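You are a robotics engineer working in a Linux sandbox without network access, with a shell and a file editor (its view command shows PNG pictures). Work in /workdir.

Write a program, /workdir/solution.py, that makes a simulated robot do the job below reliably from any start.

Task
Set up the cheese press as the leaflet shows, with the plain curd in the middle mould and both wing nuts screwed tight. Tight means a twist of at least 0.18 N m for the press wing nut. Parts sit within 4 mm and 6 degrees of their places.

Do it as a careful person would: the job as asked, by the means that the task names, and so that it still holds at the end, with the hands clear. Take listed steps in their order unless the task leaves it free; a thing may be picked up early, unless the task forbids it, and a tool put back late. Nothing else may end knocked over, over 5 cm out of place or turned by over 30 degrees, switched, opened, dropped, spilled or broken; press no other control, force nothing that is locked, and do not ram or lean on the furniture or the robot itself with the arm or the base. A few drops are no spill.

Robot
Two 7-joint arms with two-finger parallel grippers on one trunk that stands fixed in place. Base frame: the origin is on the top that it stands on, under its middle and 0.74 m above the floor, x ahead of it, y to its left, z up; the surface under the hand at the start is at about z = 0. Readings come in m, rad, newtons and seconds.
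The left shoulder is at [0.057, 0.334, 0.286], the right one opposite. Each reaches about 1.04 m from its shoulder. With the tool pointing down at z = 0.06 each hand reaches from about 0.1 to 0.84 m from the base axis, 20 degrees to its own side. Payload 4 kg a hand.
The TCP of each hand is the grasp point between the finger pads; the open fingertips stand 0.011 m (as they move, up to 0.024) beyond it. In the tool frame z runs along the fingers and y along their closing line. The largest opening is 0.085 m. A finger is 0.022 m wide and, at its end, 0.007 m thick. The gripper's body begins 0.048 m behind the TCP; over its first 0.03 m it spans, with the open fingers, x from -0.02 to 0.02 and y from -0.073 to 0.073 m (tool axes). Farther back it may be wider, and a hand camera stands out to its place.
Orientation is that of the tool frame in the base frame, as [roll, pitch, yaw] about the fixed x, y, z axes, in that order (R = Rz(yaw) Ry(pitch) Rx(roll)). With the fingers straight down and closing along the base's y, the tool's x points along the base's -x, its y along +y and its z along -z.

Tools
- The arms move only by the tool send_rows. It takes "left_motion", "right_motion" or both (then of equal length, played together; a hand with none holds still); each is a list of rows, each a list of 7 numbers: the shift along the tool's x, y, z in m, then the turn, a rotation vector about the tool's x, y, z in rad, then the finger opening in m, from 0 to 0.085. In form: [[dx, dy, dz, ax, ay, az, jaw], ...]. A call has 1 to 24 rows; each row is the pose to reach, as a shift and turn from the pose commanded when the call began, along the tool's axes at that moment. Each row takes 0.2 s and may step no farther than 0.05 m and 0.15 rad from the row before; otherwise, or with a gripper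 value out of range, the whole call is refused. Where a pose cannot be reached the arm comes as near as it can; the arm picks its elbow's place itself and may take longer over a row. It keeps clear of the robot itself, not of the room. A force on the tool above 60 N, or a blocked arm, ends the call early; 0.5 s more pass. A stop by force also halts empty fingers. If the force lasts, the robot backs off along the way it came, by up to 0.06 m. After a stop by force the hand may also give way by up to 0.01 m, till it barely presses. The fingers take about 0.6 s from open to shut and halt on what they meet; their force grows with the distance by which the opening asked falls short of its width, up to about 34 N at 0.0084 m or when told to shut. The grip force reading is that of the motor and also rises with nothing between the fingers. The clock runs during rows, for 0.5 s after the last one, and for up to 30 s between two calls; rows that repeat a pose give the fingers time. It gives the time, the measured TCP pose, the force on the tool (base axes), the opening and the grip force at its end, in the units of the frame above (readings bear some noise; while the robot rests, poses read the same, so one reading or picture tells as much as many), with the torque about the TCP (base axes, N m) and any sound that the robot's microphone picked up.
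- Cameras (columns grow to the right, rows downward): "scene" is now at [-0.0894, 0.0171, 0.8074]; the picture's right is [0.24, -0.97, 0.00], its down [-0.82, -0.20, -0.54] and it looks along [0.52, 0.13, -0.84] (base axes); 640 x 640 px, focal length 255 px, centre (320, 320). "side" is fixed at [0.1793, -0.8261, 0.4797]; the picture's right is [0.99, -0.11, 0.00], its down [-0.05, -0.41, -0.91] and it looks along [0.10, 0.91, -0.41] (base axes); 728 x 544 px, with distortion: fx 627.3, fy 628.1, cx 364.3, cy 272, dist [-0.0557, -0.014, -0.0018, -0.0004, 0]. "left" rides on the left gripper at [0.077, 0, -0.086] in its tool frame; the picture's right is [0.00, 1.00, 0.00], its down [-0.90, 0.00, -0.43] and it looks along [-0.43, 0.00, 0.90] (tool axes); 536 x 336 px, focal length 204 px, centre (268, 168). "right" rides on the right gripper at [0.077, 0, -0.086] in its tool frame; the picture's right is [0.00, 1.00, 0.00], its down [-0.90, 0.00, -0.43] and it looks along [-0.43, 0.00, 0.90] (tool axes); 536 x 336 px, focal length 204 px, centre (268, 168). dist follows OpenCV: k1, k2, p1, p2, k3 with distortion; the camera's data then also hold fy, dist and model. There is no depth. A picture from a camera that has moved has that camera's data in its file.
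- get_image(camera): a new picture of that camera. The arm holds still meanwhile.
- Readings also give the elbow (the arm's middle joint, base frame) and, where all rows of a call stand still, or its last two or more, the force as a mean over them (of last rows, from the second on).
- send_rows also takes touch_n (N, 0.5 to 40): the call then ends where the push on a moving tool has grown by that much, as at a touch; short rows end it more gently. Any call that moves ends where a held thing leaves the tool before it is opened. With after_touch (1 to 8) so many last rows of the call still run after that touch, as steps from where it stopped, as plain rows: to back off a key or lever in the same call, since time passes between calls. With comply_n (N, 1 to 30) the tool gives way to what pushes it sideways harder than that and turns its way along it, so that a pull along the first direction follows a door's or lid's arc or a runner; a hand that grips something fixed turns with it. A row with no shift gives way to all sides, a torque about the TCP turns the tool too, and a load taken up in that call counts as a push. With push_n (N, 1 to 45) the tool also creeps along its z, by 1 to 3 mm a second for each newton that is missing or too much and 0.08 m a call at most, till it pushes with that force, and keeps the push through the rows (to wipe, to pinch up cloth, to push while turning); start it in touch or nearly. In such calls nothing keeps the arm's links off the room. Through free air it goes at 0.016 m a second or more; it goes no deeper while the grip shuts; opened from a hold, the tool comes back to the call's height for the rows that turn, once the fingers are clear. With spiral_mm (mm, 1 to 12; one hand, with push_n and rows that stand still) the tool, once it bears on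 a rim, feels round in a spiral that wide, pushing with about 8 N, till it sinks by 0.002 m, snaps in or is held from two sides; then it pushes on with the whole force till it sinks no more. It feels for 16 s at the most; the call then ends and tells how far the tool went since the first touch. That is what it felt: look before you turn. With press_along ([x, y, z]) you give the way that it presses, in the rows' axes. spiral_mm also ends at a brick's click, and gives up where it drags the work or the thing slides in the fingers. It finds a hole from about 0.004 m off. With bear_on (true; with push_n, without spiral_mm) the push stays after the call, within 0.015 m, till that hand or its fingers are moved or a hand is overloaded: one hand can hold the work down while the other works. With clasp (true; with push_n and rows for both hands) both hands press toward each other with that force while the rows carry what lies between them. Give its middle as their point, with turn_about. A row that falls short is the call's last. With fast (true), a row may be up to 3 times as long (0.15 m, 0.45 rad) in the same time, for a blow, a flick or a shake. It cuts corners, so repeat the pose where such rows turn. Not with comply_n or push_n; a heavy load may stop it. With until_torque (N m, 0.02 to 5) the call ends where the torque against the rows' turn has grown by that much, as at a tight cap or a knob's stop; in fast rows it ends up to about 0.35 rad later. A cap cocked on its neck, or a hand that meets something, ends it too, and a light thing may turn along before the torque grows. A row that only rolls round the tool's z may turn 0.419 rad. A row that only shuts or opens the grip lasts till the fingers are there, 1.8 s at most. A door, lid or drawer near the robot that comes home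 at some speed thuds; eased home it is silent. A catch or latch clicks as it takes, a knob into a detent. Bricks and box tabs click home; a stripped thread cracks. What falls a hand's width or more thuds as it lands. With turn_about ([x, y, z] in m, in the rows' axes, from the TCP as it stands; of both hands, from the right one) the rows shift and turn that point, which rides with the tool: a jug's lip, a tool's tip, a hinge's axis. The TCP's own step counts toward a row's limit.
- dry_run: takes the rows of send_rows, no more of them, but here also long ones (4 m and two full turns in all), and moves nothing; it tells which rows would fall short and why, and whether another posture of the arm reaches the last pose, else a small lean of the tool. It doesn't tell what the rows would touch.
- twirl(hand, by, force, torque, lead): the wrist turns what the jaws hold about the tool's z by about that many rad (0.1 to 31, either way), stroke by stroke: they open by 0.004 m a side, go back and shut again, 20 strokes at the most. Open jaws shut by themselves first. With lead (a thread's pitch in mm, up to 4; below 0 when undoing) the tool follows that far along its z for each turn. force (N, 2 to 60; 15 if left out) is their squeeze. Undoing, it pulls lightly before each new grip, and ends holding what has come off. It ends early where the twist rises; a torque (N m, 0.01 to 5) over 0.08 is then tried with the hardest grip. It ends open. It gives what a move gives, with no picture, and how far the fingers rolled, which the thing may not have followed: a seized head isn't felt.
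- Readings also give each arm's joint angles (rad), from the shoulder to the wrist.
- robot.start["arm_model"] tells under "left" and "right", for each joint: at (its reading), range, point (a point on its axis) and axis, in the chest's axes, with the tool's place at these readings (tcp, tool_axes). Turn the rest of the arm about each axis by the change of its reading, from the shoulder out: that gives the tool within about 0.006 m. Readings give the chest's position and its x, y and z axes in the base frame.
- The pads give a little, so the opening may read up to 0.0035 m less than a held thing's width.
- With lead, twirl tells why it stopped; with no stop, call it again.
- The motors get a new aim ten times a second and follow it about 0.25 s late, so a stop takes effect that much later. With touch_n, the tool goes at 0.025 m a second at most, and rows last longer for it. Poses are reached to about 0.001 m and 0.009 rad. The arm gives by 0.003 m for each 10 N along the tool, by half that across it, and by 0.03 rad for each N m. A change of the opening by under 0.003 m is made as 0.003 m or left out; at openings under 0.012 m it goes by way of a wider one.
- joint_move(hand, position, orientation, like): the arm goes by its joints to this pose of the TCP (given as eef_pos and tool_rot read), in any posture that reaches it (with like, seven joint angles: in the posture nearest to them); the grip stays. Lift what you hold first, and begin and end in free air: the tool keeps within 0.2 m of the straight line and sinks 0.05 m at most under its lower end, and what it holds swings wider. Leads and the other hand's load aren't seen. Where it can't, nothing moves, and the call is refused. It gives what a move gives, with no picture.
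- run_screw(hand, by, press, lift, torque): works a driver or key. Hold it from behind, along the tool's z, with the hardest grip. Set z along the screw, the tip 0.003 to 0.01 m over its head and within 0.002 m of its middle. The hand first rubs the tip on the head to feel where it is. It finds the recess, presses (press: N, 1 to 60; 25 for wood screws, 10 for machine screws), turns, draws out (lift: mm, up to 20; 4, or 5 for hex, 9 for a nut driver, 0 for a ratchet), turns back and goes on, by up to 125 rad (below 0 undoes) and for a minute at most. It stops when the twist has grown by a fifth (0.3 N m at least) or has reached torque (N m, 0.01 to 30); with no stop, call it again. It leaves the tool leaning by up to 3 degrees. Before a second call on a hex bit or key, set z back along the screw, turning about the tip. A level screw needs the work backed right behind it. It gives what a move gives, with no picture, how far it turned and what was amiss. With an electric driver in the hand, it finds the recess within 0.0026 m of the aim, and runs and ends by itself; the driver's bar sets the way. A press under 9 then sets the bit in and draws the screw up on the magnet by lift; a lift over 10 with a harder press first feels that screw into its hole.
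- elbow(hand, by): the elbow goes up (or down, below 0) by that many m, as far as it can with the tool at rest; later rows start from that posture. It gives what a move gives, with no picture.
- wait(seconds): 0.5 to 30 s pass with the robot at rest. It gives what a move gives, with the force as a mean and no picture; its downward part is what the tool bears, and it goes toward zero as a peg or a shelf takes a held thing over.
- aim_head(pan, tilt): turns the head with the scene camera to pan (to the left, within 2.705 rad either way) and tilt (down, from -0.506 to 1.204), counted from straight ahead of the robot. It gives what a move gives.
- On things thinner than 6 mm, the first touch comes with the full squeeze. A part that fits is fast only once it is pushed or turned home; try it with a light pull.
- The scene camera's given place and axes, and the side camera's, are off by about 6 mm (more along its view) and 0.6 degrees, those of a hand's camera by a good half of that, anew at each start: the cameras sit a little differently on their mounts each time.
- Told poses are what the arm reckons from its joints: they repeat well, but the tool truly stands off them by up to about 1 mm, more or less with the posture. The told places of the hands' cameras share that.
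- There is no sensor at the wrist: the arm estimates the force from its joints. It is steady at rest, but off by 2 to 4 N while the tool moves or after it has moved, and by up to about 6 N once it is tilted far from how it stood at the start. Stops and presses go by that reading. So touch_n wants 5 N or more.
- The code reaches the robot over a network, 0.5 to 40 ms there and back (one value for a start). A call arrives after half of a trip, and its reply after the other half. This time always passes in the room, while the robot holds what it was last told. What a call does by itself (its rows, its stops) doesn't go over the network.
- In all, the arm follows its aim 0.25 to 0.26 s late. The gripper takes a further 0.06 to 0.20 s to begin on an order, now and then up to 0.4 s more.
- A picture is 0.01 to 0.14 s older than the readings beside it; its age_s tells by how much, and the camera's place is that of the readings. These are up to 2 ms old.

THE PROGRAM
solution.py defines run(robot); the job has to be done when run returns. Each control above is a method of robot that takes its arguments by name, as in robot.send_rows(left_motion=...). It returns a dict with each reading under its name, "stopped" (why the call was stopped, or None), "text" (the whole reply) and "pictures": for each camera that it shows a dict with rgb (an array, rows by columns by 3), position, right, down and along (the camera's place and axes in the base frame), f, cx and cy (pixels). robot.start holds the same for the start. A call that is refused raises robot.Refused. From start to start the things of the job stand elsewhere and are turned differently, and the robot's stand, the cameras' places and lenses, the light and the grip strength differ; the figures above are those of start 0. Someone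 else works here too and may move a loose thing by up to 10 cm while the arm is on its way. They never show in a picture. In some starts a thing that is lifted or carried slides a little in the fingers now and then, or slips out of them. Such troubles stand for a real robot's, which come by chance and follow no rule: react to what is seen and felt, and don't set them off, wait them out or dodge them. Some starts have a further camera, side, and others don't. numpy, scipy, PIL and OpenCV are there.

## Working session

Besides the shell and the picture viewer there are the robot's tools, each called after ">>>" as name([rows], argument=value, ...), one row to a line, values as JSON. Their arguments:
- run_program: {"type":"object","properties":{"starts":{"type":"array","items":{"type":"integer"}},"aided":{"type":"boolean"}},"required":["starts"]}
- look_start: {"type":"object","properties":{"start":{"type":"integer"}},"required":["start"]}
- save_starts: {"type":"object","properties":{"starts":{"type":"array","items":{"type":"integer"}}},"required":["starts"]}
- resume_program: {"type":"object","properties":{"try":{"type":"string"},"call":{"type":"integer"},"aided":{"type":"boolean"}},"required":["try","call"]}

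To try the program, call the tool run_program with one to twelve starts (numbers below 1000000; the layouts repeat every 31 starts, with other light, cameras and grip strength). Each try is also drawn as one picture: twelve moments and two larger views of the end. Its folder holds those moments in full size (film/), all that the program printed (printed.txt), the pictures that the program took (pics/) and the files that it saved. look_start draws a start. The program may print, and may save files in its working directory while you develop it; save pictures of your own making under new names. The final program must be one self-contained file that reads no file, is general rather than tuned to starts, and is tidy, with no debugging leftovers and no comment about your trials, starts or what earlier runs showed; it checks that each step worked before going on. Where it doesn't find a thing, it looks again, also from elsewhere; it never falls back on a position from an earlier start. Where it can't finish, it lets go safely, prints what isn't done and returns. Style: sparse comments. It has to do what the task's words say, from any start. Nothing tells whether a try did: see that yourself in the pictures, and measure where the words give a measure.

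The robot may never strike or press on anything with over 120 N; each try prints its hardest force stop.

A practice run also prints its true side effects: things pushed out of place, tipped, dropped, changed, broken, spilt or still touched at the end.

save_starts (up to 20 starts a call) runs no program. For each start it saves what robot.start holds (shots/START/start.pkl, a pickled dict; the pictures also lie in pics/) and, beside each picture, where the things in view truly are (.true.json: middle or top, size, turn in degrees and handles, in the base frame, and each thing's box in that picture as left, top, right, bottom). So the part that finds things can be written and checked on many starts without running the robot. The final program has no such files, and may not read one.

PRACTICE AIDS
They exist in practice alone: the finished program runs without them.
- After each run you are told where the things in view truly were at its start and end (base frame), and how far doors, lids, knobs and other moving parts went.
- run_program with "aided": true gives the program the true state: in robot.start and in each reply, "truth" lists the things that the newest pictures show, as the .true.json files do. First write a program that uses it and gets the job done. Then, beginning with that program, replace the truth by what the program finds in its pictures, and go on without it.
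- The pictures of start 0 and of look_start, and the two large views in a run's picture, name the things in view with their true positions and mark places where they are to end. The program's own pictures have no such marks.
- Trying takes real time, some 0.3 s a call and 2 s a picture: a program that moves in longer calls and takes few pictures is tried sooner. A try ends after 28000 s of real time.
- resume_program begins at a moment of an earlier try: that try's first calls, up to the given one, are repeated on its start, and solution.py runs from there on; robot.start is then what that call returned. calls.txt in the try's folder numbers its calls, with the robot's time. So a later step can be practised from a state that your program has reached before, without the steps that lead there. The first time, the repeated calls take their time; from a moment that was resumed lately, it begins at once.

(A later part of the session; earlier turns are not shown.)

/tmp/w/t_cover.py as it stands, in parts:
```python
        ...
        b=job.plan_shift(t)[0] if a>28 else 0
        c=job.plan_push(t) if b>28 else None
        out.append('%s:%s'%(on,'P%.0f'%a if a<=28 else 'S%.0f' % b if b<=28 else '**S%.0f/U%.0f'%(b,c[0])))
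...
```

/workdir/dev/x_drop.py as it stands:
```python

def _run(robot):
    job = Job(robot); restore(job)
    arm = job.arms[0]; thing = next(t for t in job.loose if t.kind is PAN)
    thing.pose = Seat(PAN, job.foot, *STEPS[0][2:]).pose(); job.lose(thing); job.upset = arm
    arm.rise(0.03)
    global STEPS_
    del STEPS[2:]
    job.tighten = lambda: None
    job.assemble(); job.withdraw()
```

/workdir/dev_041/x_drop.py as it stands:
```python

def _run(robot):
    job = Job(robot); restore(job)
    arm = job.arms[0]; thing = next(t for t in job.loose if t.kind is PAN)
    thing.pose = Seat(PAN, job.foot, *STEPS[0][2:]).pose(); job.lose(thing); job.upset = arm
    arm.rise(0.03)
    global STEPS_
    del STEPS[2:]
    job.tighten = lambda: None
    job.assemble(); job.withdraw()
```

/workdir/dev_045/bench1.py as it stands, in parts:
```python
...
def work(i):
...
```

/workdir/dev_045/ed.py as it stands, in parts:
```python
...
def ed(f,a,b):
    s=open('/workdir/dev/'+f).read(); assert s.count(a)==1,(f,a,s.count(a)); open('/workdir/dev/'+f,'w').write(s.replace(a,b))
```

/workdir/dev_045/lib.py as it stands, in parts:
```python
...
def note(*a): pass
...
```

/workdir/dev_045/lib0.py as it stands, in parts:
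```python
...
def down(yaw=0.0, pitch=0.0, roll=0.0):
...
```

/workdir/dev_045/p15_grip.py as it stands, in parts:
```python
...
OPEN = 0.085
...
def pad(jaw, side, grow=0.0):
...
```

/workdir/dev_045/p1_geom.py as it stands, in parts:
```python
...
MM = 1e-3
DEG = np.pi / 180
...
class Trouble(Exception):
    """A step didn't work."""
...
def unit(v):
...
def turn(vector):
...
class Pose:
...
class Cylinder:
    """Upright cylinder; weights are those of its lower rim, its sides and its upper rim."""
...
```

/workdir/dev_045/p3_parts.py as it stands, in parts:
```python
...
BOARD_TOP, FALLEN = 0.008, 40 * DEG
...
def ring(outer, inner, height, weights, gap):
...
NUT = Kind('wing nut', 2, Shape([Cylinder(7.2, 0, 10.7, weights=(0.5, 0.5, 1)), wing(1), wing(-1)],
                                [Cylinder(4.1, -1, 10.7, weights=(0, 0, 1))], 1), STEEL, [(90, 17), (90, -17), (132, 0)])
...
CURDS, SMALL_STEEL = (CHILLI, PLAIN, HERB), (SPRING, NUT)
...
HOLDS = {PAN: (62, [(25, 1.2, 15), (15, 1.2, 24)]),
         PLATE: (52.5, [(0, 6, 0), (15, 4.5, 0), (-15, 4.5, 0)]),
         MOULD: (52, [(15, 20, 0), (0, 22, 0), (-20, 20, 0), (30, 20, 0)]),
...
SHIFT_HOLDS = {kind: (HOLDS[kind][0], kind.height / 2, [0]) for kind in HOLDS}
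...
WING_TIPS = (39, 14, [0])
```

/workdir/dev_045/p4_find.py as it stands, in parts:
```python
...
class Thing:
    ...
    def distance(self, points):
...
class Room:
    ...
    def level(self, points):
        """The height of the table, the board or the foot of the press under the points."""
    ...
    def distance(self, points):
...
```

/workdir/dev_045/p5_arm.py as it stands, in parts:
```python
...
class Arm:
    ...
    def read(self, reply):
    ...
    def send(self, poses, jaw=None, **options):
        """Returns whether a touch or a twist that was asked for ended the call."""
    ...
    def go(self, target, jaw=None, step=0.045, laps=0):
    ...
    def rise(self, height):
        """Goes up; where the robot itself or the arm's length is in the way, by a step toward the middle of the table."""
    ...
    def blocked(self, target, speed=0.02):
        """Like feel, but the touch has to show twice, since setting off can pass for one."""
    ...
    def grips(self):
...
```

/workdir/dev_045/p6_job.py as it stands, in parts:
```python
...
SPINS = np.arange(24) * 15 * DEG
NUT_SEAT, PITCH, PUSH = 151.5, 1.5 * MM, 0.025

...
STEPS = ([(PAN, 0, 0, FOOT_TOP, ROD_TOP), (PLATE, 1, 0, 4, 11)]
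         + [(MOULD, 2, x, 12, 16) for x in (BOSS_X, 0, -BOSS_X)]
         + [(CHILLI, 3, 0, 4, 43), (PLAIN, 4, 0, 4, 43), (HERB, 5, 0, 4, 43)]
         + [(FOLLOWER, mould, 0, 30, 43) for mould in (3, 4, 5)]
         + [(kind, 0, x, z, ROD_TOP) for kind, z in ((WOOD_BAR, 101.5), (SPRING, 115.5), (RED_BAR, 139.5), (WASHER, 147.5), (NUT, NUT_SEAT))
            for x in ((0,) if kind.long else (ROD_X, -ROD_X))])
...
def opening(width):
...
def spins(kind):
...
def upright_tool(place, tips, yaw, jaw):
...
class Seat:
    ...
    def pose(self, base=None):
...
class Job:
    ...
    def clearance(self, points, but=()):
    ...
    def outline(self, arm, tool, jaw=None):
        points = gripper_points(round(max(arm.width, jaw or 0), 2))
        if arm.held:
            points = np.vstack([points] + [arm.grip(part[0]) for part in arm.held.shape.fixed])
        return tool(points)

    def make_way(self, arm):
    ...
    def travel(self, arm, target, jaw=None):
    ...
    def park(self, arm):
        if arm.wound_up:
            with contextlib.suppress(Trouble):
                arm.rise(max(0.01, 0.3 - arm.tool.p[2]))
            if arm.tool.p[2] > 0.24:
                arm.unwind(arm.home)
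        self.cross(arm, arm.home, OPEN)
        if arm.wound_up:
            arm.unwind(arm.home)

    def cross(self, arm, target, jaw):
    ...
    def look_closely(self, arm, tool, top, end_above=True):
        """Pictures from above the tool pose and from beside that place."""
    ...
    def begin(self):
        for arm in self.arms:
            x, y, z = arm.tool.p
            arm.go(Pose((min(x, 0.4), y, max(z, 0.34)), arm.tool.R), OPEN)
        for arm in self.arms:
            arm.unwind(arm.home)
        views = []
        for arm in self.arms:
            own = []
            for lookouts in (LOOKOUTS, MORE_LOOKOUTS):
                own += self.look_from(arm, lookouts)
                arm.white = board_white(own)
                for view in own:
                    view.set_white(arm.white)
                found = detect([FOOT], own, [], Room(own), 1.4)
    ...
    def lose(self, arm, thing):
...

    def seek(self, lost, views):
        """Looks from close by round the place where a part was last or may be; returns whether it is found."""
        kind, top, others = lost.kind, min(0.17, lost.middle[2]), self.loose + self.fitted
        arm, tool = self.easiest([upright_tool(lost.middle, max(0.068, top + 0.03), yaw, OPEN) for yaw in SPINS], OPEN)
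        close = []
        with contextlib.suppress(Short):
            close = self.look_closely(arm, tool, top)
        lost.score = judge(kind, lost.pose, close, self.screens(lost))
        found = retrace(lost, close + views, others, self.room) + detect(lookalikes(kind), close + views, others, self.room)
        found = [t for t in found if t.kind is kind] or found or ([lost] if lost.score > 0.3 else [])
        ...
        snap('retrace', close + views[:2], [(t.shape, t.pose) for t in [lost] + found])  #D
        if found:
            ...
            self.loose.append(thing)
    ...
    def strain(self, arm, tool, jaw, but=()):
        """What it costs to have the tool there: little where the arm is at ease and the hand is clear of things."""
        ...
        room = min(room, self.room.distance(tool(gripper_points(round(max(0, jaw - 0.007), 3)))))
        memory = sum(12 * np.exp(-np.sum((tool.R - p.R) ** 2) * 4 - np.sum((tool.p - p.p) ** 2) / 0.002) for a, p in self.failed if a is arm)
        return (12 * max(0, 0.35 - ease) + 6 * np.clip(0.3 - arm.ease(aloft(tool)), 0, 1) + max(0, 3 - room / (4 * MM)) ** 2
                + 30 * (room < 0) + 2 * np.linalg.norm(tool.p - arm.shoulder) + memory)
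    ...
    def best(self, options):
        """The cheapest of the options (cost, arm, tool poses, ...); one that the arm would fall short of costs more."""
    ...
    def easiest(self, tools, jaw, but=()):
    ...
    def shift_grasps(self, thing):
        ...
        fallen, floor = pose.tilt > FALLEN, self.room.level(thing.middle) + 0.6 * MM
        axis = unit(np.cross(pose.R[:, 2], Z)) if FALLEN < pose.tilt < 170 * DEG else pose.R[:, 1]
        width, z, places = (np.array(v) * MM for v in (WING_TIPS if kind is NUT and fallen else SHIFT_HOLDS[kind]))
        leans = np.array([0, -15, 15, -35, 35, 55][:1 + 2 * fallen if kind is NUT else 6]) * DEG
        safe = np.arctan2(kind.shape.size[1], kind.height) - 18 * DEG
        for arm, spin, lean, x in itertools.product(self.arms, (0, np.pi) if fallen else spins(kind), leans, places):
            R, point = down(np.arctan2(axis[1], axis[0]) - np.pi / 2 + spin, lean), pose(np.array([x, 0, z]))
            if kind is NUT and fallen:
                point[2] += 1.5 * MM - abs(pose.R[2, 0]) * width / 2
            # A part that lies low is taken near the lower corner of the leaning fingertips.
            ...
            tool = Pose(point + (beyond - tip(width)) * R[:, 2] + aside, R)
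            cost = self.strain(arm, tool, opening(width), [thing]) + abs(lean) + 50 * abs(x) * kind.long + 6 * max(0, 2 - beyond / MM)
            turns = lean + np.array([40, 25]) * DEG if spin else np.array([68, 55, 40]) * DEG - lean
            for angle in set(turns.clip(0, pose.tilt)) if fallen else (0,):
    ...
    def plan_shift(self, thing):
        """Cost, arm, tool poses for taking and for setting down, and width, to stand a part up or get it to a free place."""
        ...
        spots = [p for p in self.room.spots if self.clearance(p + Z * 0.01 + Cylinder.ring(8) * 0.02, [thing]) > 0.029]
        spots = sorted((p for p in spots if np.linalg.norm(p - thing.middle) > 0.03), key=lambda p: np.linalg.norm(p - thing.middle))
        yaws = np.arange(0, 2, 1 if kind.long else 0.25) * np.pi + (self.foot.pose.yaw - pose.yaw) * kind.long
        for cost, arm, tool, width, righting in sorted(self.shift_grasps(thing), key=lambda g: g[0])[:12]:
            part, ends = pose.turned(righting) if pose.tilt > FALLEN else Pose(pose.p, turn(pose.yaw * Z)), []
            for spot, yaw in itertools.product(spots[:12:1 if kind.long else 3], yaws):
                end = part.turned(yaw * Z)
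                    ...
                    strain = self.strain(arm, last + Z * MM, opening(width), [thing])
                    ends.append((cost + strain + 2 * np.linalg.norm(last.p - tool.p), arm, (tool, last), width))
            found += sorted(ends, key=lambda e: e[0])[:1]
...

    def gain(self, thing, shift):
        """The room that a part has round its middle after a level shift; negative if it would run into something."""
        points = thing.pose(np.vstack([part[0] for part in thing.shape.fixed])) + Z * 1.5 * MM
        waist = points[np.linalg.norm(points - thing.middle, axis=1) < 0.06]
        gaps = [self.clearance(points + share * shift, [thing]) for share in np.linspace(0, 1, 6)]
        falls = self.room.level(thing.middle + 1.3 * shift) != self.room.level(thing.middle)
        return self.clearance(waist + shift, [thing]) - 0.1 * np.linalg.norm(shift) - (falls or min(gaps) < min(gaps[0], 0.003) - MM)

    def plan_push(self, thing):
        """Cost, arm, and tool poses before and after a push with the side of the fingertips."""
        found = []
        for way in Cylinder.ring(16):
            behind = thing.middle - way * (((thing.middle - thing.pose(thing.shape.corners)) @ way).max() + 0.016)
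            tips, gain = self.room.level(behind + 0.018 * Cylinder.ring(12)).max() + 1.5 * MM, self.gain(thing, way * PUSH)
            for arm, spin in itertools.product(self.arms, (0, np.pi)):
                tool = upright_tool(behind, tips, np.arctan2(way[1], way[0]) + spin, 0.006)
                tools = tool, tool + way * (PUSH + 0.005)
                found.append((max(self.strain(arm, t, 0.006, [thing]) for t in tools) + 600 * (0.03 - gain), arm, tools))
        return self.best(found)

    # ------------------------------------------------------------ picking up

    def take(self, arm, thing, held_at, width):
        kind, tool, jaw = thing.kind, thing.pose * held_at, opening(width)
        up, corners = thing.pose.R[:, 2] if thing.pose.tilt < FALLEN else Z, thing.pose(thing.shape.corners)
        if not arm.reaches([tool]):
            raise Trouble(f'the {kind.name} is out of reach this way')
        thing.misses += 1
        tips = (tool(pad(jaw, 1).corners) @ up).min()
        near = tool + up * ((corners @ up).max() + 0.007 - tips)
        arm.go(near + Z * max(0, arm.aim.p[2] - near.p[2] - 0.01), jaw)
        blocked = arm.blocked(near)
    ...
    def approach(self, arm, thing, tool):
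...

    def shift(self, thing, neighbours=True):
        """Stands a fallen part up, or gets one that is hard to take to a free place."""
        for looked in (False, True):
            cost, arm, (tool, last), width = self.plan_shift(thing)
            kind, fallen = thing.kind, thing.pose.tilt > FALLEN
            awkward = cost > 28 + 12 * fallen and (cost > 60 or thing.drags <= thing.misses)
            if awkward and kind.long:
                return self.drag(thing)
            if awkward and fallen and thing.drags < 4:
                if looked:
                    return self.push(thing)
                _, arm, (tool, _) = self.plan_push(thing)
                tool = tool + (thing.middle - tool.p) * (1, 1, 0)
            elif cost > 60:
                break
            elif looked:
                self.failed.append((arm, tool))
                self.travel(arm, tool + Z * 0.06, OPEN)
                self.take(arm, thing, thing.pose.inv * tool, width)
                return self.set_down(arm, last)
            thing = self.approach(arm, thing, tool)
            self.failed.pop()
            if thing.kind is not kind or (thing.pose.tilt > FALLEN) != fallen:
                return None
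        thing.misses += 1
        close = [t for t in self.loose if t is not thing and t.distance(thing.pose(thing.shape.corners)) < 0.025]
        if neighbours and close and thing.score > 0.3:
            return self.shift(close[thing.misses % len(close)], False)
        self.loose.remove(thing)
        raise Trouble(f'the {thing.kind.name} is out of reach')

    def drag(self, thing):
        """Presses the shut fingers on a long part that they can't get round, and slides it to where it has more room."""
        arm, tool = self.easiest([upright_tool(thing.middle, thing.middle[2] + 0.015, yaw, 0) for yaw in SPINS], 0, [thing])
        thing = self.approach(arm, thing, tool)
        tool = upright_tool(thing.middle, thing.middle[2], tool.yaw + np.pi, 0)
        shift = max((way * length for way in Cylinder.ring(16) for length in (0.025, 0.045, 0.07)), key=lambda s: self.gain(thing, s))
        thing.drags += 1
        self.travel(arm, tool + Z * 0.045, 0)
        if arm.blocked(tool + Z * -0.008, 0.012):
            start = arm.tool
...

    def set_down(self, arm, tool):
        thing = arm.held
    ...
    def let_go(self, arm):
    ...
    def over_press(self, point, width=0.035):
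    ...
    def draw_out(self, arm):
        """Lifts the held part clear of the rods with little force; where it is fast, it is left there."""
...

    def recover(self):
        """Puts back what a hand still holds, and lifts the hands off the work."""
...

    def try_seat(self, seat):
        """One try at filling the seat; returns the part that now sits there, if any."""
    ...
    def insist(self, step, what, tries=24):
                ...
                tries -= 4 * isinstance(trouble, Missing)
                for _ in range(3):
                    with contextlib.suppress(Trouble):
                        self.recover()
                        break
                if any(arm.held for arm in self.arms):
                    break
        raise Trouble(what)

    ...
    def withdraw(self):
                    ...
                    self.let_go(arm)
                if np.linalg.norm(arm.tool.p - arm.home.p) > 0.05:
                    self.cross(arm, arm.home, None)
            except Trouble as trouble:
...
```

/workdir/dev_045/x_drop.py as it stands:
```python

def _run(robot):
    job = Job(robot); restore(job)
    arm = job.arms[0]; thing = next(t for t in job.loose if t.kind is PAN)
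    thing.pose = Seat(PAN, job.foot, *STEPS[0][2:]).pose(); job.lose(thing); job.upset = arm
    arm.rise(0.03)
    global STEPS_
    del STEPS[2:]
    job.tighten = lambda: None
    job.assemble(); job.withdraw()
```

```bash
cd /workdir; cat dev/ed.py; cat > /tmp/w/e46.py <<'EOF'
from dev.ed import ed
import re
f='p6_job.py'
s=open('/workdir/dev/'+f).read()
def between(a,b):
    i=s.index(a); return s[i:s.index(b,i)]
# slide planning
ed(f,between("    def gain(self","    # ------------------------------------------------------------ picking up"),'''    def gain(self, thing, shift):
        """The room that a part has round its middle after a level shift; negative if it would run into something."""
        points = thing.pose(np.vstack([part[0] for part in thing.shape.fixed])) + Z * 1.5 * MM
        waist = points[np.linalg.norm(points - thing.middle, axis=1) < 0.06]
        gaps = [self.clearance(points + share * shift, [thing]) for share in np.linspace(0, 1, 6)]
        falls = (self.room.level(thing.middle + 1.3 * shift) > 0) != (self.room.level(thing.middle) > 0)
        return self.clearance(waist + shift, [thing]) - 0.1 * np.linalg.norm(shift) - (falls or min(gaps) < min(gaps[0], 0.003) - MM)

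    def slides(self, thing):
        """Cost, tool pose, level shift and depth to feel for, to push a part from behind or to drag it by its top."""
        kind, middle, corners = thing.kind, thing.middle, thing.pose(thing.shape.corners)
        for way in [] if kind.long else Cylinder.ring(16):
            behind = middle - way * (((middle - corners) @ way).max() + 0.013)
            tips, gain = self.room.level(behind + 0.018 * Cylinder.ring(12)).max() + 1.5 * MM, self.gain(thing, way * 0.025)
            for spin in (0, np.pi):
                yield 600 * (0.03 - gain), upright_tool(behind, tips, np.arctan2(way[1], way[0]) + spin, NARROW), way * 0.027, 0
        shift = max((way * length for way in Cylinder.ring(16) for length in (0.025, 0.045, 0.07)), key=lambda s: self.gain(thing, s))
        top, cost = middle + Z * (kind.height / 2 if kind.long else corners[:, 2].max() - middle[2]), 600 * (0.03 - self.gain(thing, shift))
        fingertips = np.vstack([pad(NARROW, side).corners for side in (1, -1)])
        for way, spin, lean, ahead in itertools.product([] if kind in CURDS else Cylinder.ring(8), range(4), (0, 25, 40), (-2, 6)):
            way = turn(self.foot.pose.yaw * Z) @ way
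            R = turn(lean * DEG * np.cross(Z, way)) @ down(np.arctan2(way[1], way[0]) + spin * np.pi / 2)
            lowest = fingertips[fingertips @ R[2] < (fingertips @ R[2]).min() + MM].mean(0)
            yield (cost + 10 * (not kind.long) + lean / 8 + ahead / 2, Pose(top + unit(shift) * ahead * MM - R @ lowest, R), shift,
                   top[2] - middle[2] + 0.008)

    def plan_slide(self, thing):
        return self.best([(cost + max(self.strain(arm, t, NARROW, [thing]) for t in (tool, tool + shift)), arm, (tool, tool + shift), depth)
                          for cost, tool, shift, depth in self.slides(thing) for arm in self.arms])

''')
ed(f,between("    def shift(self, thing","    def set_down("),'''    def shift(self, thing, neighbours=True):
        """Stands a fallen part up, or gets one that is hard to take to a free place."""
        kind, fallen = thing.kind, thing.pose.tilt > FALLEN
        for looked in (False, True):
            cost, arm, (tool, last), width = self.plan_shift(thing)
            slides_left = 7 if cost > 60 else thing.misses + (1 if kind.long else 4)
            awkward = cost > (28 if kind.long else 40) and thing.drags < slides_left
            if awkward and looked and self.slide(thing):
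                return None
            if awkward and not looked:
                arm, tool = self.overlook(thing)
            elif cost > 60:
                break
            elif looked:
                self.failed.append((arm, tool))
                self.travel(arm, tool + Z * 0.06, opening(width))
                self.take(arm, thing, thing.pose.inv * tool, width)
                return self.set_down(arm, last)
            thing = self.approach(arm, thing, tool)
            self.failed.pop()
            if thing.kind is not kind or (thing.pose.tilt > FALLEN) != fallen:
                return None
        thing.misses += 1
        close = [t for t in self.loose if t is not thing and t.distance(thing.pose(thing.shape.corners)) < 0.025]
        if neighbours and close and thing.score > 0.3:
            return self.shift(close[thing.misses % len(close)], False)
        self.loose.remove(thing)
        raise Trouble(f'the {thing.kind.name} is out of reach')

    def slide(self, thing):
        """Moves a part that the fingers can't get round to where it has more room; returns whether there is a way to."""
        cost, arm, (tool, last), depth = self.plan_slide(thing)
        note('  slide', arm.name, 'cost %.1f lean %.0f depth %.0f' % (cost, 180 - tool.tilt / DEG, depth / MM), tool.p / MM, (last.p - tool.p) / MM)  #D
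        if cost > 55:
            return False
        thing.drags += 1
        self.failed.append((arm, tool))
        self.travel(arm, tool + Z * (0.02 if depth else thing.kind.height + 0.015), NARROW)
        touched, start = arm.blocked(tool + Z * -depth, 0.012), arm.tool
        with contextlib.suppress(Short):
            if not touched:
                arm.blocked(arm.aim + (last.p - tool.p), 0.015)
                arm.go(arm.aim + unit(tool.p - last.p) * 0.004)
            elif depth:
                arm.send(arm.way(arm.aim, arm.aim + (last.p - tool.p), 0.004, 1), press_along=(arm.aim.R.T @ -Z).tolist(),
                         push_n=min(16, 5 + 3 * thing.drags) if thing.kind.long else 5)
        thing.pose = thing.pose + (arm.tool.p - start.p) * (1, 1, 0)
        note('  slid', touched, (start.p - tool.p) / MM, (arm.tool.p - start.p) / MM, arm.force)  #D
        if depth and not thing.kind.long:
            self.lose(arm, thing)
        arm.rise(0.04)
        return True

''')
ed(f,"NUT_SEAT, PITCH, PUSH = 151.5, 1.5 * MM, 0.025","NUT_SEAT, PITCH, NARROW = 151.5, 1.5 * MM, 0.004")
ed(f,'''    def seek(self, lost, views):
        """Looks from close by round the place where a part was last or may be; returns whether it is found."""
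        kind, top, others = lost.kind, min(0.17, lost.middle[2]), self.loose + self.fitted
        arm, tool = self.easiest([upright_tool(lost.middle, max(0.068, top + 0.03), yaw, OPEN) for yaw in SPINS], OPEN)
        close = []
        with contextlib.suppress(Short):
            close = self.look_closely(arm, tool, top)
''','''    def overlook(self, thing):
        """The arm and the tool pose that are best for a close look at the part."""
        return self.easiest([upright_tool(thing.middle, np.clip(thing.middle[2] + 0.03, 0.068, 0.2), yaw, OPEN) for yaw in SPINS], OPEN)

    def seek(self, lost, views):
        """Looks from close by round the place where a part was last or may be; returns whether it is found."""
        kind, others, close = lost.kind, self.loose + self.fitted, []
        with contextlib.suppress(Short):
            close = self.look_closely(*self.overlook(lost), min(0.17, lost.middle[2]))
''')
# finger-place memory
ed(f,'''        memory = sum(12 * np.exp(-np.sum((tool.R - p.R) ** 2) * 4 - np.sum((tool.p - p.p) ** 2) / 0.002) for a, p in self.failed if a is arm)
''','''        memory = sum(12 * (a is arm) * np.exp(-np.sum((tool.R - p.R) ** 2) * 4 - np.sum((tool.p - p.p) ** 2) / 0.002)
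                     + 5 * (abs(tool.R[:, 1] @ p.R[:, 1]) > 0.9) * np.exp(-np.sum((tool(0.02 * Z) - p(0.02 * Z)) ** 2) / 0.0003)
                     for a, p in self.failed)
''')
ed('p3_parts.py',"PLATE: (52.5, [(0, 6, 0), (15, 4.5, 0), (-15, 4.5, 0)]),","PLATE: (52.5, [(0, 6, 0), (15, 4.5, 0), (-15, 4.5, 0), (0, 6, 28), (15, 4.5, 28)]),")
# grips for shifting
ed(f,between("        axis = unit(np.cross(pose.R[:, 2], Z)) if FALLEN","            if kind is NUT and fallen:\n                point[2]"),'''        axis = unit(np.cross(pose.R[:, 2], Z)) if FALLEN < pose.tilt < 170 * DEG else pose.R[:, 1]
        holds = [(WING_TIPS, axis)] if kind is NUT and fallen else [(SHIFT_HOLDS[kind], axis)] + [(WING_TIPS, pose.R[:, 0])] * (kind is NUT)
        holds = [(width * MM, np.array([x, 0, z]) * MM, line) for (width, z, places), line in holds for x in places]
        leans = np.array([0, -15, 15, -35, 35, 55][:3 if kind is NUT and fallen else 6]) * DEG
        safe = np.arctan2(kind.shape.size[1], kind.height) - 18 * DEG
        for arm, spin, lean, (width, place, line) in itertools.product(self.arms, (0, np.pi) if fallen else spins(kind), leans, holds):
            R, point = down(np.arctan2(line[1], line[0]) - np.pi / 2 + spin, lean), pose(place)
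''')
ed(f,'''            cost = self.strain(arm, tool, opening(width), [thing]) + abs(lean) + 50 * abs(x) * kind.long + 6 * max(0, 2 - beyond / MM)
''','''            cost = self.strain(arm, tool, opening(width), [thing]) + abs(lean) + 6 * max(0, 2 - beyond / MM)
            cost += 50 * abs(place[0]) * kind.long + 2 * (line is not axis)
''')
ed(f,'''        spots = sorted((p for p in spots if np.linalg.norm(p - thing.middle) > 0.03), key=lambda p: np.linalg.norm(p - thing.middle))
''','''        spots = [(np.linalg.norm(p - thing.middle) + 8 * (0.03 - self.foot.distance(p + Z * 0.01 + Cylinder.ring(8) * 0.055)), p)
                 for p in spots if np.linalg.norm(p - thing.middle) > 0.03]
        spots.sort(key=lambda spot: spot[0])
''')
ed(f,"for spot, yaw in itertools.product(spots[:12:1 if kind.long else 3], yaws):","for (far, spot), yaw in itertools.product(spots[:12:1 if kind.long else 3], yaws):")
ed(f,"ends.append((cost + strain + 2 * np.linalg.norm(last.p - tool.p), arm, (tool, last), width))","ends.append((cost + strain + 3 * far + 0.3 * np.linalg.norm(last.R - tool.R), arm, (tool, last), width))")
# recovery
ed(f,"        self.cross(arm, arm.home, OPEN)\n","        self.cross(arm, arm.home, None if arm.held else OPEN)\n")
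ed(f,between("    def recover(self):","    def try_seat("),'''    def recover(self, arm, at_once):
        """Puts back what the hand still holds, or at once down onto whatever is under it, and lifts the hand off the work."""
        if arm.held and (at_once or not arm.grips()):
            thing, lowest = arm.held, (arm.tool * arm.grip)(arm.held.shape.corners)[:, 2].min()
            with contextlib.suppress(Trouble):
                if arm.grips():
                    arm.blocked(arm.aim + Z * -lowest)
            thing.pose, arm.held = arm.tool * arm.grip, None
            self.lose(arm, thing)
        if arm.held:
            if self.over_press((arm.tool * arm.grip).p):
                self.draw_out(arm)
            if arm.wound_up:
                self.park(arm)
            self.failed.append((arm, arm.taken_at))
            self.set_down(arm, arm.taken_at)
        elif arm.grips() or arm.tool(pad(arm.jaw, 1).corners)[:, 2].min() < 0.2:
            if arm.grips():
                self.let_go(arm)
            arm.rise(0.04)

''')
ed(f,'''                for _ in range(3):
                    with contextlib.suppress(Trouble):
                        self.recover()
                        break
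                if any(arm.held for arm in self.arms):
                    break
''','''                for arm in self.arms:
                    for at_once in (False, False, False, True):
                        with contextlib.suppress(Trouble):
                            self.recover(arm, at_once)
                            break
''')
ed(f,'''                if arm.held:
                    self.let_go(arm)
                if np.linalg.norm(arm.tool.p - arm.home.p) > 0.05:
''','''                if np.linalg.norm(arm.tool.p - arm.home.p) > 0.05:
''')
EOF
./py /tmp/w/e46.py; sed -i 's/job.plan_push(t) if b>28/job.plan_slide(t) if b>40/; s/if b<=28 else .\*\*S%.0f\/U%.0f.%(b,c\[0\])/if b<=40 else "%sS%.0f\/%s%.0f"%("**"*(c[0]>40),b,"D%.0f:"%(180-c[2][0].tilt\/DEG) if c[3] else "U",c[0])/' /tmp/w/t_cover.py; grep -n "b<=" /tmp/w/t_cover.py
(time ./py /tmp/w/t_cover.py 045_start3037/state1037.pkl) 2>&1 | tail -16 &
(./py /tmp/w/t_cover.py 045_start3037/state961.pkl; ./py /tmp/w/t_cover.py 045_start3037/state836.pkl) > /tmp/w/o2.txt 2>&1; wait; cat /tmp/w/o2.txt
```

```text
import sys
def ed(f,a,b):
    s=open('/workdir/dev/'+f).read(); assert s.count(a)==1,(f,a,s.count(a)); open('/workdir/dev/'+f,'w').write(s.replace(a,b))
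26:        out.append('%s:%s'%(on,'P%.0f'%a if a<=28 else 'S%.0f' % b if b<=40 else "%sS%.0f/%s%.0f"%("**"*(c[0]>40),b,"D%.0f:"%(180-c[2][0].tilt/DEG) if c[3] else "U",c[0])))
Traceback (most recent call last):
  File "/tmp/w/t_cover.py", line 26, in <module>
    out.append('%s:%s'%(on,'P%.0f'%a if a<=28 else 'S%.0f' % b if b<=40 else "%sS%.0f/%s%.0f"%("**"*(c[0]>40),b,"D%.0f:"%(180-c[2][0].tilt/DEG) if c[3] else "U",c[0])))
                                                                                               ~~~~^^~~~~~~~~
TypeError: can't multiply sequence by non-int of type 'numpy.bool'

real	0m12.989s
user	0m12.487s
sys	0m0.135s
side+ x33 g1     up:P11
side+ x33 g15    up:P4
side+ x-128 g1   up:P12
side+ x-128 g15  up:P4
side- x-128 g1   up:P13
side- x-128 g15  up:P4
Traceback (most recent call last):
  File "/tmp/w/t_cover.py", line 26, in <module>
    out.append('%s:%s'%(on,'P%.0f'%a if a<=28 else 'S%.0f' % b if b<=40 else "%sS%.0f/%s%.0f"%("**"*(c[0]>40),b,"D%.0f:"%(180-c[2][0].tilt/DEG) if c[3] else "U",c[0])))
                                                                                               ~~~~^^~~~~~~~~
TypeError: can't multiply sequence by non-int of type 'numpy.bool'
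Traceback (most recent call last):
  File "/tmp/w/t_cover.py", line 26, in <module>
    out.append('%s:%s'%(on,'P%.0f'%a if a<=28 else 'S%.0f' % b if b<=40 else "%sS%.0f/%s%.0f"%("**"*(c[0]>40),b,"D%.0f:"%(180-c[2][0].tilt/DEG) if c[3] else "U",c[0])))
                                                                                               ~~~~^^~~~~~~~~
TypeError: can't multiply sequence by non-int of type 'numpy.bool'
```

```bash
cd /workdir; sed -i 's/"\*\*"\*(c\[0\]>40)/"**"*int(c[0]>40)/' /tmp/w/t_cover.py
(time ./py /tmp/w/t_cover.py 045_start3037/state1037.pkl) 2>&1 | tail -16 &
(./py /tmp/w/t_cover.py 045_start3037/state961.pkl; ./py /tmp/w/t_cover.py 045_start3037/state836.pkl) > /tmp/w/o2.txt 2>&1; wait; cat /tmp/w/o2.txt; cat dev/x_drop.py
```

```text
Still running in the background as job /tmp/bash_jobs.1000/d80de16c7fa1 (pid 14468).
```

```bash
cat /tmp/bash_jobs.1000/d80de16c7fa1/stdout
```

```text
side+ x33 g1     up0:S48/D0:25 up45:S4 up90:P3 ly0:S59/D0:23 ly45:Sinf/D0:16 ly90:Sinf/D0:15 ly135:Sinf/D0:18 ly180:S13 ly270:Sinf/D0:15 kn0:Sinf/D0:24 kn90:Sinf/D0:15 kn180:S32 kn270:Sinf/D0:15
side+ x33 g15    up0:S5 up45:S3 up90:P2 ly0:S27 ly45:S59/U9 ly90:S91/U11 ly135:S54/U11 ly180:S8 ly270:S90/U11 kn0:S29 kn90:Sinf/U11 kn180:S28 kn270:Sinf/U11
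side+ x-128 g1   up0:S48/D0:25 up45:S3 up90:P3 ly0:S59/D0:23 ly45:Sinf/D0:16 ly90:Sinf/D0:15 ly135:Sinf/D0:18 ly180:S13 ly270:Sinf/D0:15 kn0:Sinf/D40:24 kn90:Sinf/D0:15 kn180:S32 kn270:Sinf/D0:15
side+ x-128 g15  up0:S5 up45:P5 up90:P2 ly0:S27 ly45:S58/D0:11 ly90:S58/D0:11 ly135:S51/D0:11 ly180:S8 ly270:S56/D0:12 kn0:S30 kn90:Sinf/D0:11 kn180:S28 kn270:Sinf/D0:12
side- x-128 g1   up0:S48/D0:24 up45:S3 up90:P5 ly0:S15 ly45:Sinf/D0:18 ly90:Sinf/D0:17 ly135:Sinf/D0:17 ly180:S90/D0:23 ly270:Sinf/D0:17 kn0:S33 kn90:Sinf/D0:16 kn180:Sinf/D0:24 kn270:Sinf/D0:16
side- x-128 g15  up0:S5 up45:P5 up90:P3 ly0:S7 ly45:S50/D0:12 ly90:S57/D0:12 ly135:S59/D0:12 ly180:S28 ly270:S56/D0:12 kn0:S28 kn90:Sinf/D0:12 kn180:S30 kn270:Sinf/D0:12
end y0 g1        up0:S3 up45:S3 up90:S48/D40:27 ly0:Sinf/D40:21 ly45:Sinf/D40:22 ly90:S91/D40:27 ly135:Sinf/D40:22 ly180:Sinf/D40:22 ly270:S137/D40:27 kn0:Sinf/D40:19 kn90:Sinf/D40:26 kn180:Sinf/D40:20 kn270:Sinf/D40:23
end y0 g15       up0:S3 up45:S2 up90:S6 ly0:S59/D25:15 ly45:S57/D40:16 ly90:S41/D40:17 ly135:S57/D40:16 ly180:S59/D25:16 ly270:S141/D40:17 kn0:Sinf/D25:16 kn90:S37 kn180:Sinf/D25:16 kn270:Sinf/D40:17
end y0 g30       up0:P9 up45:S2 up90:S3 ly0:S59/D25:15 ly45:S31 ly90:S34 ly135:S27 ly180:S59/D25:14 ly270:S58/D25:14 kn0:Sinf/D25:14 kn90:S31 kn180:Sinf/D25:14 kn270:Sinf/D25:14
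ledge            up0:S10 up45:S10 up90:S4 ly0:Sinf/D40:21 ly45:S91/D40:21 ly90:S90/D40:21 ly135:Sinf/D40:21 ly180:S94/D40:21 ly270:S141/D40:21 kn0:Sinf/D40:22 kn90:Sinf/D40:22 kn180:Sinf/D40:22 kn270:Sinf/D40:22
ledge-           up0:S9 up45:S5 up90:S3 ly0:S91/D25:27 ly45:Sinf/D25:27 ly90:S91/D25:27 ly135:S91/D25:27 ly180:Sinf/D25:27 ly270:S94/D25:27 kn0:Sinf/D25:26 kn90:Sinf/D25:26 kn180:Sinf/D25:26 kn270:Sinf/D25:26

real	12m32.398s
user	12m22.238s
sys	0m0.159s
side+ x33 g1     up:P11
side+ x33 g15    up:P4
side+ x-128 g1   up:P12
side+ x-128 g15  up:P4
side- x-128 g1   up:P13
side- x-128 g15  up:P4
end y0 g1        up:S48/D40:26
end y0 g15       up:S29
end y0 g30       up:P12
ledge            up:S48/D25:24
ledge-           up:S47/D25:27
side+ x33 g1     up:S45/D25:20 ly90/0:S57/D0:19 ly90/45:Sinf/D0:18 ly90/90:Sinf/D0:23
side+ x33 g15    up:P2 ly90/0:S18 ly90/45:S22 ly90/90:S58/U9
side+ x-128 g1   up:S45/D25:20 ly90/0:S57/D0:19 ly90/45:Sinf/D0:17 ly90/90:Sinf/D0:23
side+ x-128 g15  up:P2 ly90/0:S17 ly90/45:S22 ly90/90:S55/D0:11
side- x-128 g1   up:S45/D0:21 ly90/0:S11 ly90/45:S52/D0:17 ly90/90:Sinf/D0:21
side- x-128 g15  up:P3 ly90/0:S7 ly90/45:S6 ly90/90:S54/D0:12
end y0 g1        up:S47/D40:23 ly90/0:Sinf/D40:28 ly90/45:Sinf/D40:23 ly90/90:S60/D40:24
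end y0 g15       up:P5 ly90/0:S49/D25:17 ly90/45:S24 ly90/90:S20
end y0 g30       up:P2 ly90/0:S9 ly90/45:S20 ly90/90:S20
ledge            up:P9 ly90/0:S28 ly90/45:S60/D40:21 ly90/90:S56/D40:21
ledge-           up:P7 ly90/0:S13 ly90/45:S56/D25:26 ly90/90:S56/D25:26

def _run(robot):
    job = Job(robot); restore(job)
    arm = job.arms[0]; thing = next(t for t in job.loose if t.kind is PAN)
    thing.pose = Seat(PAN, job.foot, *STEPS[0][2:]).pose(); job.lose(thing); job.upset = arm
    arm.rise(0.03)
    global STEPS_
    del STEPS[2:]
    job.tighten = lambda: None
    job.assemble(); job.withdraw()
```

```bash
cd /workdir; cat > dev/x_stop.py <<'EOF'

del STEPS[3:]
Job.tighten = lambda job: None
EOF
R=045_start3038/state86.pkl ./mk dev/x_dev.py dev/x_stop.py
```

```text
2066 solution.py
```

>>> resume_program(try="045_start3038", call=86)

```text
start 3038: the program ran to its end; ended at 374 s after 187 calls; force stops 0; side effects: none; picture: runs/046_start3038/film.png
truly, at the start (base frame, m): cheese press foot middle [0.38, 0.1, 0.088], turned -90.0 degrees; whey pan middle [0.495, 0.375, 0.014], turned -90.0 degrees; draining plate middle [0.365, 0.468, 0.016], turned 106.0 degrees; cheese mould middle [0.434, -0.1, 0.03], turned 43.0 degrees; chilli curd middle [0.415, -0.195, 0.021], turned -90.0 degrees; cheese follower middle [0.335, -0.11, 0.024], turned -90.0 degrees; cheese mould middle [0.495, -0.195, 0.03], turned -90.0 degrees; plain curd middle [0.407, -0.338, 0.018], turned -106.0 degrees; cheese follower middle [0.18, -0.035, 0.016], turned -32.0 degrees; cheese mould middle [0.488, -0.29, 0.03], turned -17.0 degrees; herb curd middle [0.498, 0.06, 0.021], turned -129.0 degrees; cheese follower middle [0.318, -0.272, 0.024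], turned 141.0 degrees; wooden press bar middle [0.181, 0.334, 0.007], turned 80.0 degrees; red press bar middle [0.252, 0.37, 0.022], turned -90.0 degrees; press spring middle [0.209, 0.032, 0.012], turned 117.0 degrees; brass press washer middle [0.255, -0.096, 0.017], turned -90.0 degrees
truly, at the end (base frame, m): cheese press foot middle [0.38, 0.1, 0.088], turned -90.0 degrees; whey pan middle [0.381, 0.101, 0.038], turned -90.0 degrees; draining plate middle [0.38, 0.103, 0.044], turned 90.0 degrees; cheese mould middle [0.38, 0.17, 0.07], turned 28.0 degrees; chilli curd middle [0.415, -0.195, 0.021], turned -90.0 degrees; cheese follower middle [0.335, -0.11, 0.024], turned -90.0 degrees; cheese mould middle [0.495, -0.195, 0.03], turned -90.0 degrees; plain curd middle [0.407, -0.338, 0.018], turned -106.0 degrees; cheese follower middle [0.18, -0.035, 0.016], turned -32.0 degrees; cheese mould middle [0.488, -0.29, 0.03], turned -17.0 degrees; herb curd middle [0.498, 0.06, 0.021], turned -129.0 degrees; cheese follower middle [0.318, -0.272, 0.024], turned 141.0 degrees; wooden press bar middle [0.181, 0.334, 0.007], turned 80.0 degrees; red press bar middle [0.252, 0.37, 0.022], turned -90.0 degrees; press spring middle [0.209, 0.032, 0.012], turned 117.0 degrees; brass press washer middle [0.255, -0.096, 0.017], turned -90.0 degrees
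```

```bash
cd /workdir; grep -v steady runs/046_start3038/log.txt | head -40 | cut -c1-170; cat > dev/x_fall.py <<'EOF'


class Dropped(Exception): pass
FALLS = {NUT: [(-28, 0, 0.05), (-12, 30, 0.03), (-22, -14, 0.14), (5, -38, 0.10), (-24, 6, 0.08)]}
_put = Job.put
def put(job, arm, seat, spin):
    todo = FALLS.get(seat.kind)
    if not todo: return _put(job, arm, seat, spin)
    dx, dy, _ = todo.pop(0)
    tool = seat.pose() * Pose(R=turn(spin * Z)) * arm.grip.inv + Z * (seat.depth + 0.012)
    tool = tool + job.foot.pose.R @ np.array([dx * -np.sign(seat.offset[0]), dy, 0]) * MM
    job.travel(arm, tool)
    thing = arm.held; thing.pose = arm.tool * arm.grip
    job.let_go(arm); job.lose(arm, thing); note('######## let fall', dx, dy)
    arm.rise(0.03)
    raise Dropped()
Job.put = put
_insist = Job.insist
def insist(job, *a):
    while True:
        try: return _insist(job, *a)
        except Dropped: job.failed = []
Job.insist = insist
EOF
R=045_start3037/state1037.pkl ./mk dev/x_dev.py dev/x_fall.py
```

```text
  86 == draining plate [0. 0. 4.]
  87   plan left cost 1.9 lean 1 [0.36 0.47 0.03] [0.63 2.22 0.45 1.02]
  94   seen draining plate 0.77 moved [0.25 0.04 0.3 ] z 6.8 tilt 0.2
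  94   there 0.71 support 0.79
  99   there 0.62 support 0.75
 101   grip 48.6 [2.73 0.89 6.61] F 21.8 jaw 43.5
 102   TROUBLE the fingers missed the draining plate [(0.0673, 0.1), (0.0851, 0.1)]
 116   plan left cost 7.3 lean 0 [0.36 0.47 0.03] [ 0.63  2.22  0.46 -2.15]
 127   seen draining plate 0.77 moved [ 0.18  0.45 -0.67] z 6.7 tilt 0.8
 127   there 0.64 support 0.76
 132   there 0.62 support 0.72
 134   grip 48.6 [1.93 0.76 6.42] F 18.0 jaw 43.5
 135   TROUBLE the fingers missed the draining plate [(0.0673, 0.0), (0.0851, 0.1)]
 149   dry left hand would fall short: row 5, 6, 7, 8, 9, 10 (row 5: joint 6, 7 at its end (1 is at the shoulder); short by 0.001 m and 0.122 rad; another posture of the 
 150   dry left hand would fall short: row 5, 6, 7, 8, 9, 10 (row 5: joint 6, 7 at its end (1 is at the shoulder); short by 0.001 m and 0.14 rad; another posture of the a
 151   dry left hand would fall short: row 8, 9 (row 8: joint 6, 7 at its end (1 is at the shoulder); short by 0.022 m and 1.03 rad; another posture of the arm reaches th
 152   dry left hand would fall short: row 8, 9 (row 8: joint 6, 7 at its end (1 is at the shoulder); short by 0.02 m and 0.977 rad; another posture of the arm reaches th
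 153   dry left hand would fall short: row 5, 7, 8, 9, 10 (row 5: joint 6, 7 at its end (1 is at the shoulder); short by 0.002 m and 0.052 rad; another posture of the arm
 154   dry left hand would fall short: row 5, 6, 7, 8, 9, 10 (row 5: joint 6, 7 at its end (1 is at the shoulder); short by 0.001 m and 0.07 rad; another posture of the a
 155   dry left hand would fall short: row 5, 6, 7, 8, 9, 10 (row 5: joint 6, 7 at its end (1 is at the shoulder); short by 0.002 m and 0.105 rad; another posture of the 
 156   dry left hand would fall short: row 8, 9 (row 8: joint 6, 7 at its end (1 is at the shoulder); short by 0.017 m and 0.942 rad; another posture of the arm reaches t
 157   dry left hand would fall short: row 8, 9 (row 8: joint 6, 7 at its end (1 is at the shoulder); short by 0.019 m and 0.977 rad; another posture of the arm reaches t
 157   plan left cost 42.8 lean 15 [0.37 0.45 0.04] [0.67 2.19 0.42 1.72]
 158   dry left hand would fall short: row 8, 9, 10, 11, 12 (row 8: joint 4, 6 at its end (1 is at the shoulder); short by 0.012 m and 0.384 rad; another posture of the a
 159   dry left hand would fall short: row 5, 8, 9, 10, 11, 12 (row 5: joint 6, 7 at its end (1 is at the shoulder); short by 0.001 m and 0.07 rad; another posture of the
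 160   dry left hand would fall short: row 5, 6, 7 (row 5: joint 4 at its end (1 is at the shoulder); short by 0.02 m and 0.663 rad; another posture of the arm reaches th
 161   dry left hand would fall short: row 5, 6, 8, 9, 10, 11, 12, 13, 14, 15 (row 5: joint 6, 7 at its end (1 is at the shoulder); short by 0.002 m and 0.262 rad; anothe
 162   dry left hand would fall short: row 4, 5, 6, 7 (row 4: joint 4 at its end (1 is at the shoulder); short by 0.004 m and 0.105 rad; another posture of the arm reache
 163   dry left hand would fall short: row 5, 6, 7, 8, 9 (row 5: joint 6, 7 at its end (1 is at the shoulder); short by 0.003 m and 0.314 rad; another posture of the arm 
 164   dry left hand would fall short: row 5, 6, 7 (row 5: joint 4 at its end (1 is at the shoulder); short by 0.016 m and 0.506 rad; another posture of the arm reaches t
 165   dry left hand would fall short: row 10, 11, 12, 13, 14, 15, 16, 20 (row 10: joint 4 at its end (1 is at the shoulder); short by 0.005 m and 0.157 rad; another post
 166   shift cost 6.4 ('left', array([69.,  0.,  4.]), '15', array([0.43, 0.52, 0.03]), '15')
 172   seen draining plate 0.76 moved [-0.22 -1.17 -0.51] z 7.2 tilt 0.6
 172   there 0.64 support 0.71
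 173   dry left hand would fall short: row 7, 8, 9 (row 7: joint 4 at its end (1 is at the shoulder); short by 0.016 m and 0.471 rad; another posture of the arm reaches t
 174   dry left hand would fall short: row 5, 6, 7, 8, 9 (row 5: joint 6, 7 at its end (1 is at the shoulder); short by 0.001 m and 0.07 rad; another posture of the arm r
 175   dry left hand would fall short: row 5, 6, 8, 9, 10, 11, 12, 13, 14, 20, 21 (row 5: joint 6, 7 at its end (1 is at the shoulder); short by 0.002 m and 0.262 rad; an
 176   shift cost 5.3 ('left', array([29.,  0.,  7.]), '35', array([0.43, 0.49, 0.03]), '35')
 182   there 0.55 support 0.66
 184   grip 52.8 [-0.11  0.01 -0.28] F 30.0 jaw 43.5
2086 solution.py
```

>>> resume_program(try="045_start3037", call=1037)

```text
start 3037: the program ran to its end; ended at 6893 s after 2243 calls; force stops 0; side effects: none; picture: runs/047_start3037/film.png
truly, at the start (base frame, m): cheese press foot middle [0.38, 0.0, 0.088], turned -90.0 degrees; whey pan middle [0.495, 0.275, 0.014], turned -90.0 degrees; draining plate middle [0.384, 0.302, 0.016], turned 93.0 degrees; cheese mould middle [0.495, -0.21, 0.03], turned -90.0 degrees; chilli curd middle [0.415, -0.295, 0.021], turned -90.0 degrees; cheese follower middle [0.365, -0.221, 0.024], turned 111.0 degrees; cheese mould middle [0.495, -0.295, 0.03], turned -90.0 degrees; plain curd middle [0.424, -0.387, 0.021], turned -176.0 degrees; cheese follower middle [0.335, -0.295, 0.024], turned -90.0 degrees; cheese mould middle [0.508, -0.391, 0.03], turned 22.0 degrees; herb curd middle [0.469, -0.14, 0.021], turned -168.0 degrees; cheese follower middle [0.335, -0.38, 0.024], turned -90.0 degrees; wooden press bar middle [0.312, 0.27, 0.025], turned -90.0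 degrees; red press bar middle [0.252, 0.27, 0.022], turned -90.0 degrees; press spring middle [0.169, -0.079, 0.012], turned 44.0 degrees; brass press washer middle [0.255, -0.196, 0.017], turned -90.0 degrees
truly, at the end (base frame, m): cheese press foot middle [0.38, 0.0, 0.088], turned -90.0 degrees; whey pan middle [0.379, -0.001, 0.038], turned -90.0 degrees; draining plate middle [0.379, 0.0, 0.044], turned 90.0 degrees; cheese mould middle [0.378, 0.066, 0.069], turned -60.0 degrees; chilli curd middle [0.378, 0.066, 0.065], turned -39.0 degrees; cheese follower middle [0.379, 0.065, 0.094], turned 111.0 degrees; cheese mould middle [0.38, -0.001, 0.069], turned -53.0 degrees; plain curd middle [0.382, -0.001, 0.065], turned -134.0 degrees; cheese follower middle [0.38, 0.0, 0.094], turned -60.0 degrees; cheese mould middle [0.379, -0.067, 0.069], turned 71.0 degrees; herb curd middle [0.38, -0.068, 0.065], turned 176.0 degrees; cheese follower middle [0.38, -0.067, 0.094], turned -75.0 degrees; wooden press bar middle [0.38, 0.0, 0.117], turned -90.0 degrees; red press bar middle [0.38, 0.0, 0.152], turned -90.0 degrees; press spring middle [0.38, 0.127, 0.136], turned 77.0 degrees; brass press washer middle [0.38, 0.128, 0.158], turned -60.0 degrees
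Not finished: the wing nut and the parts after it are not in place
```

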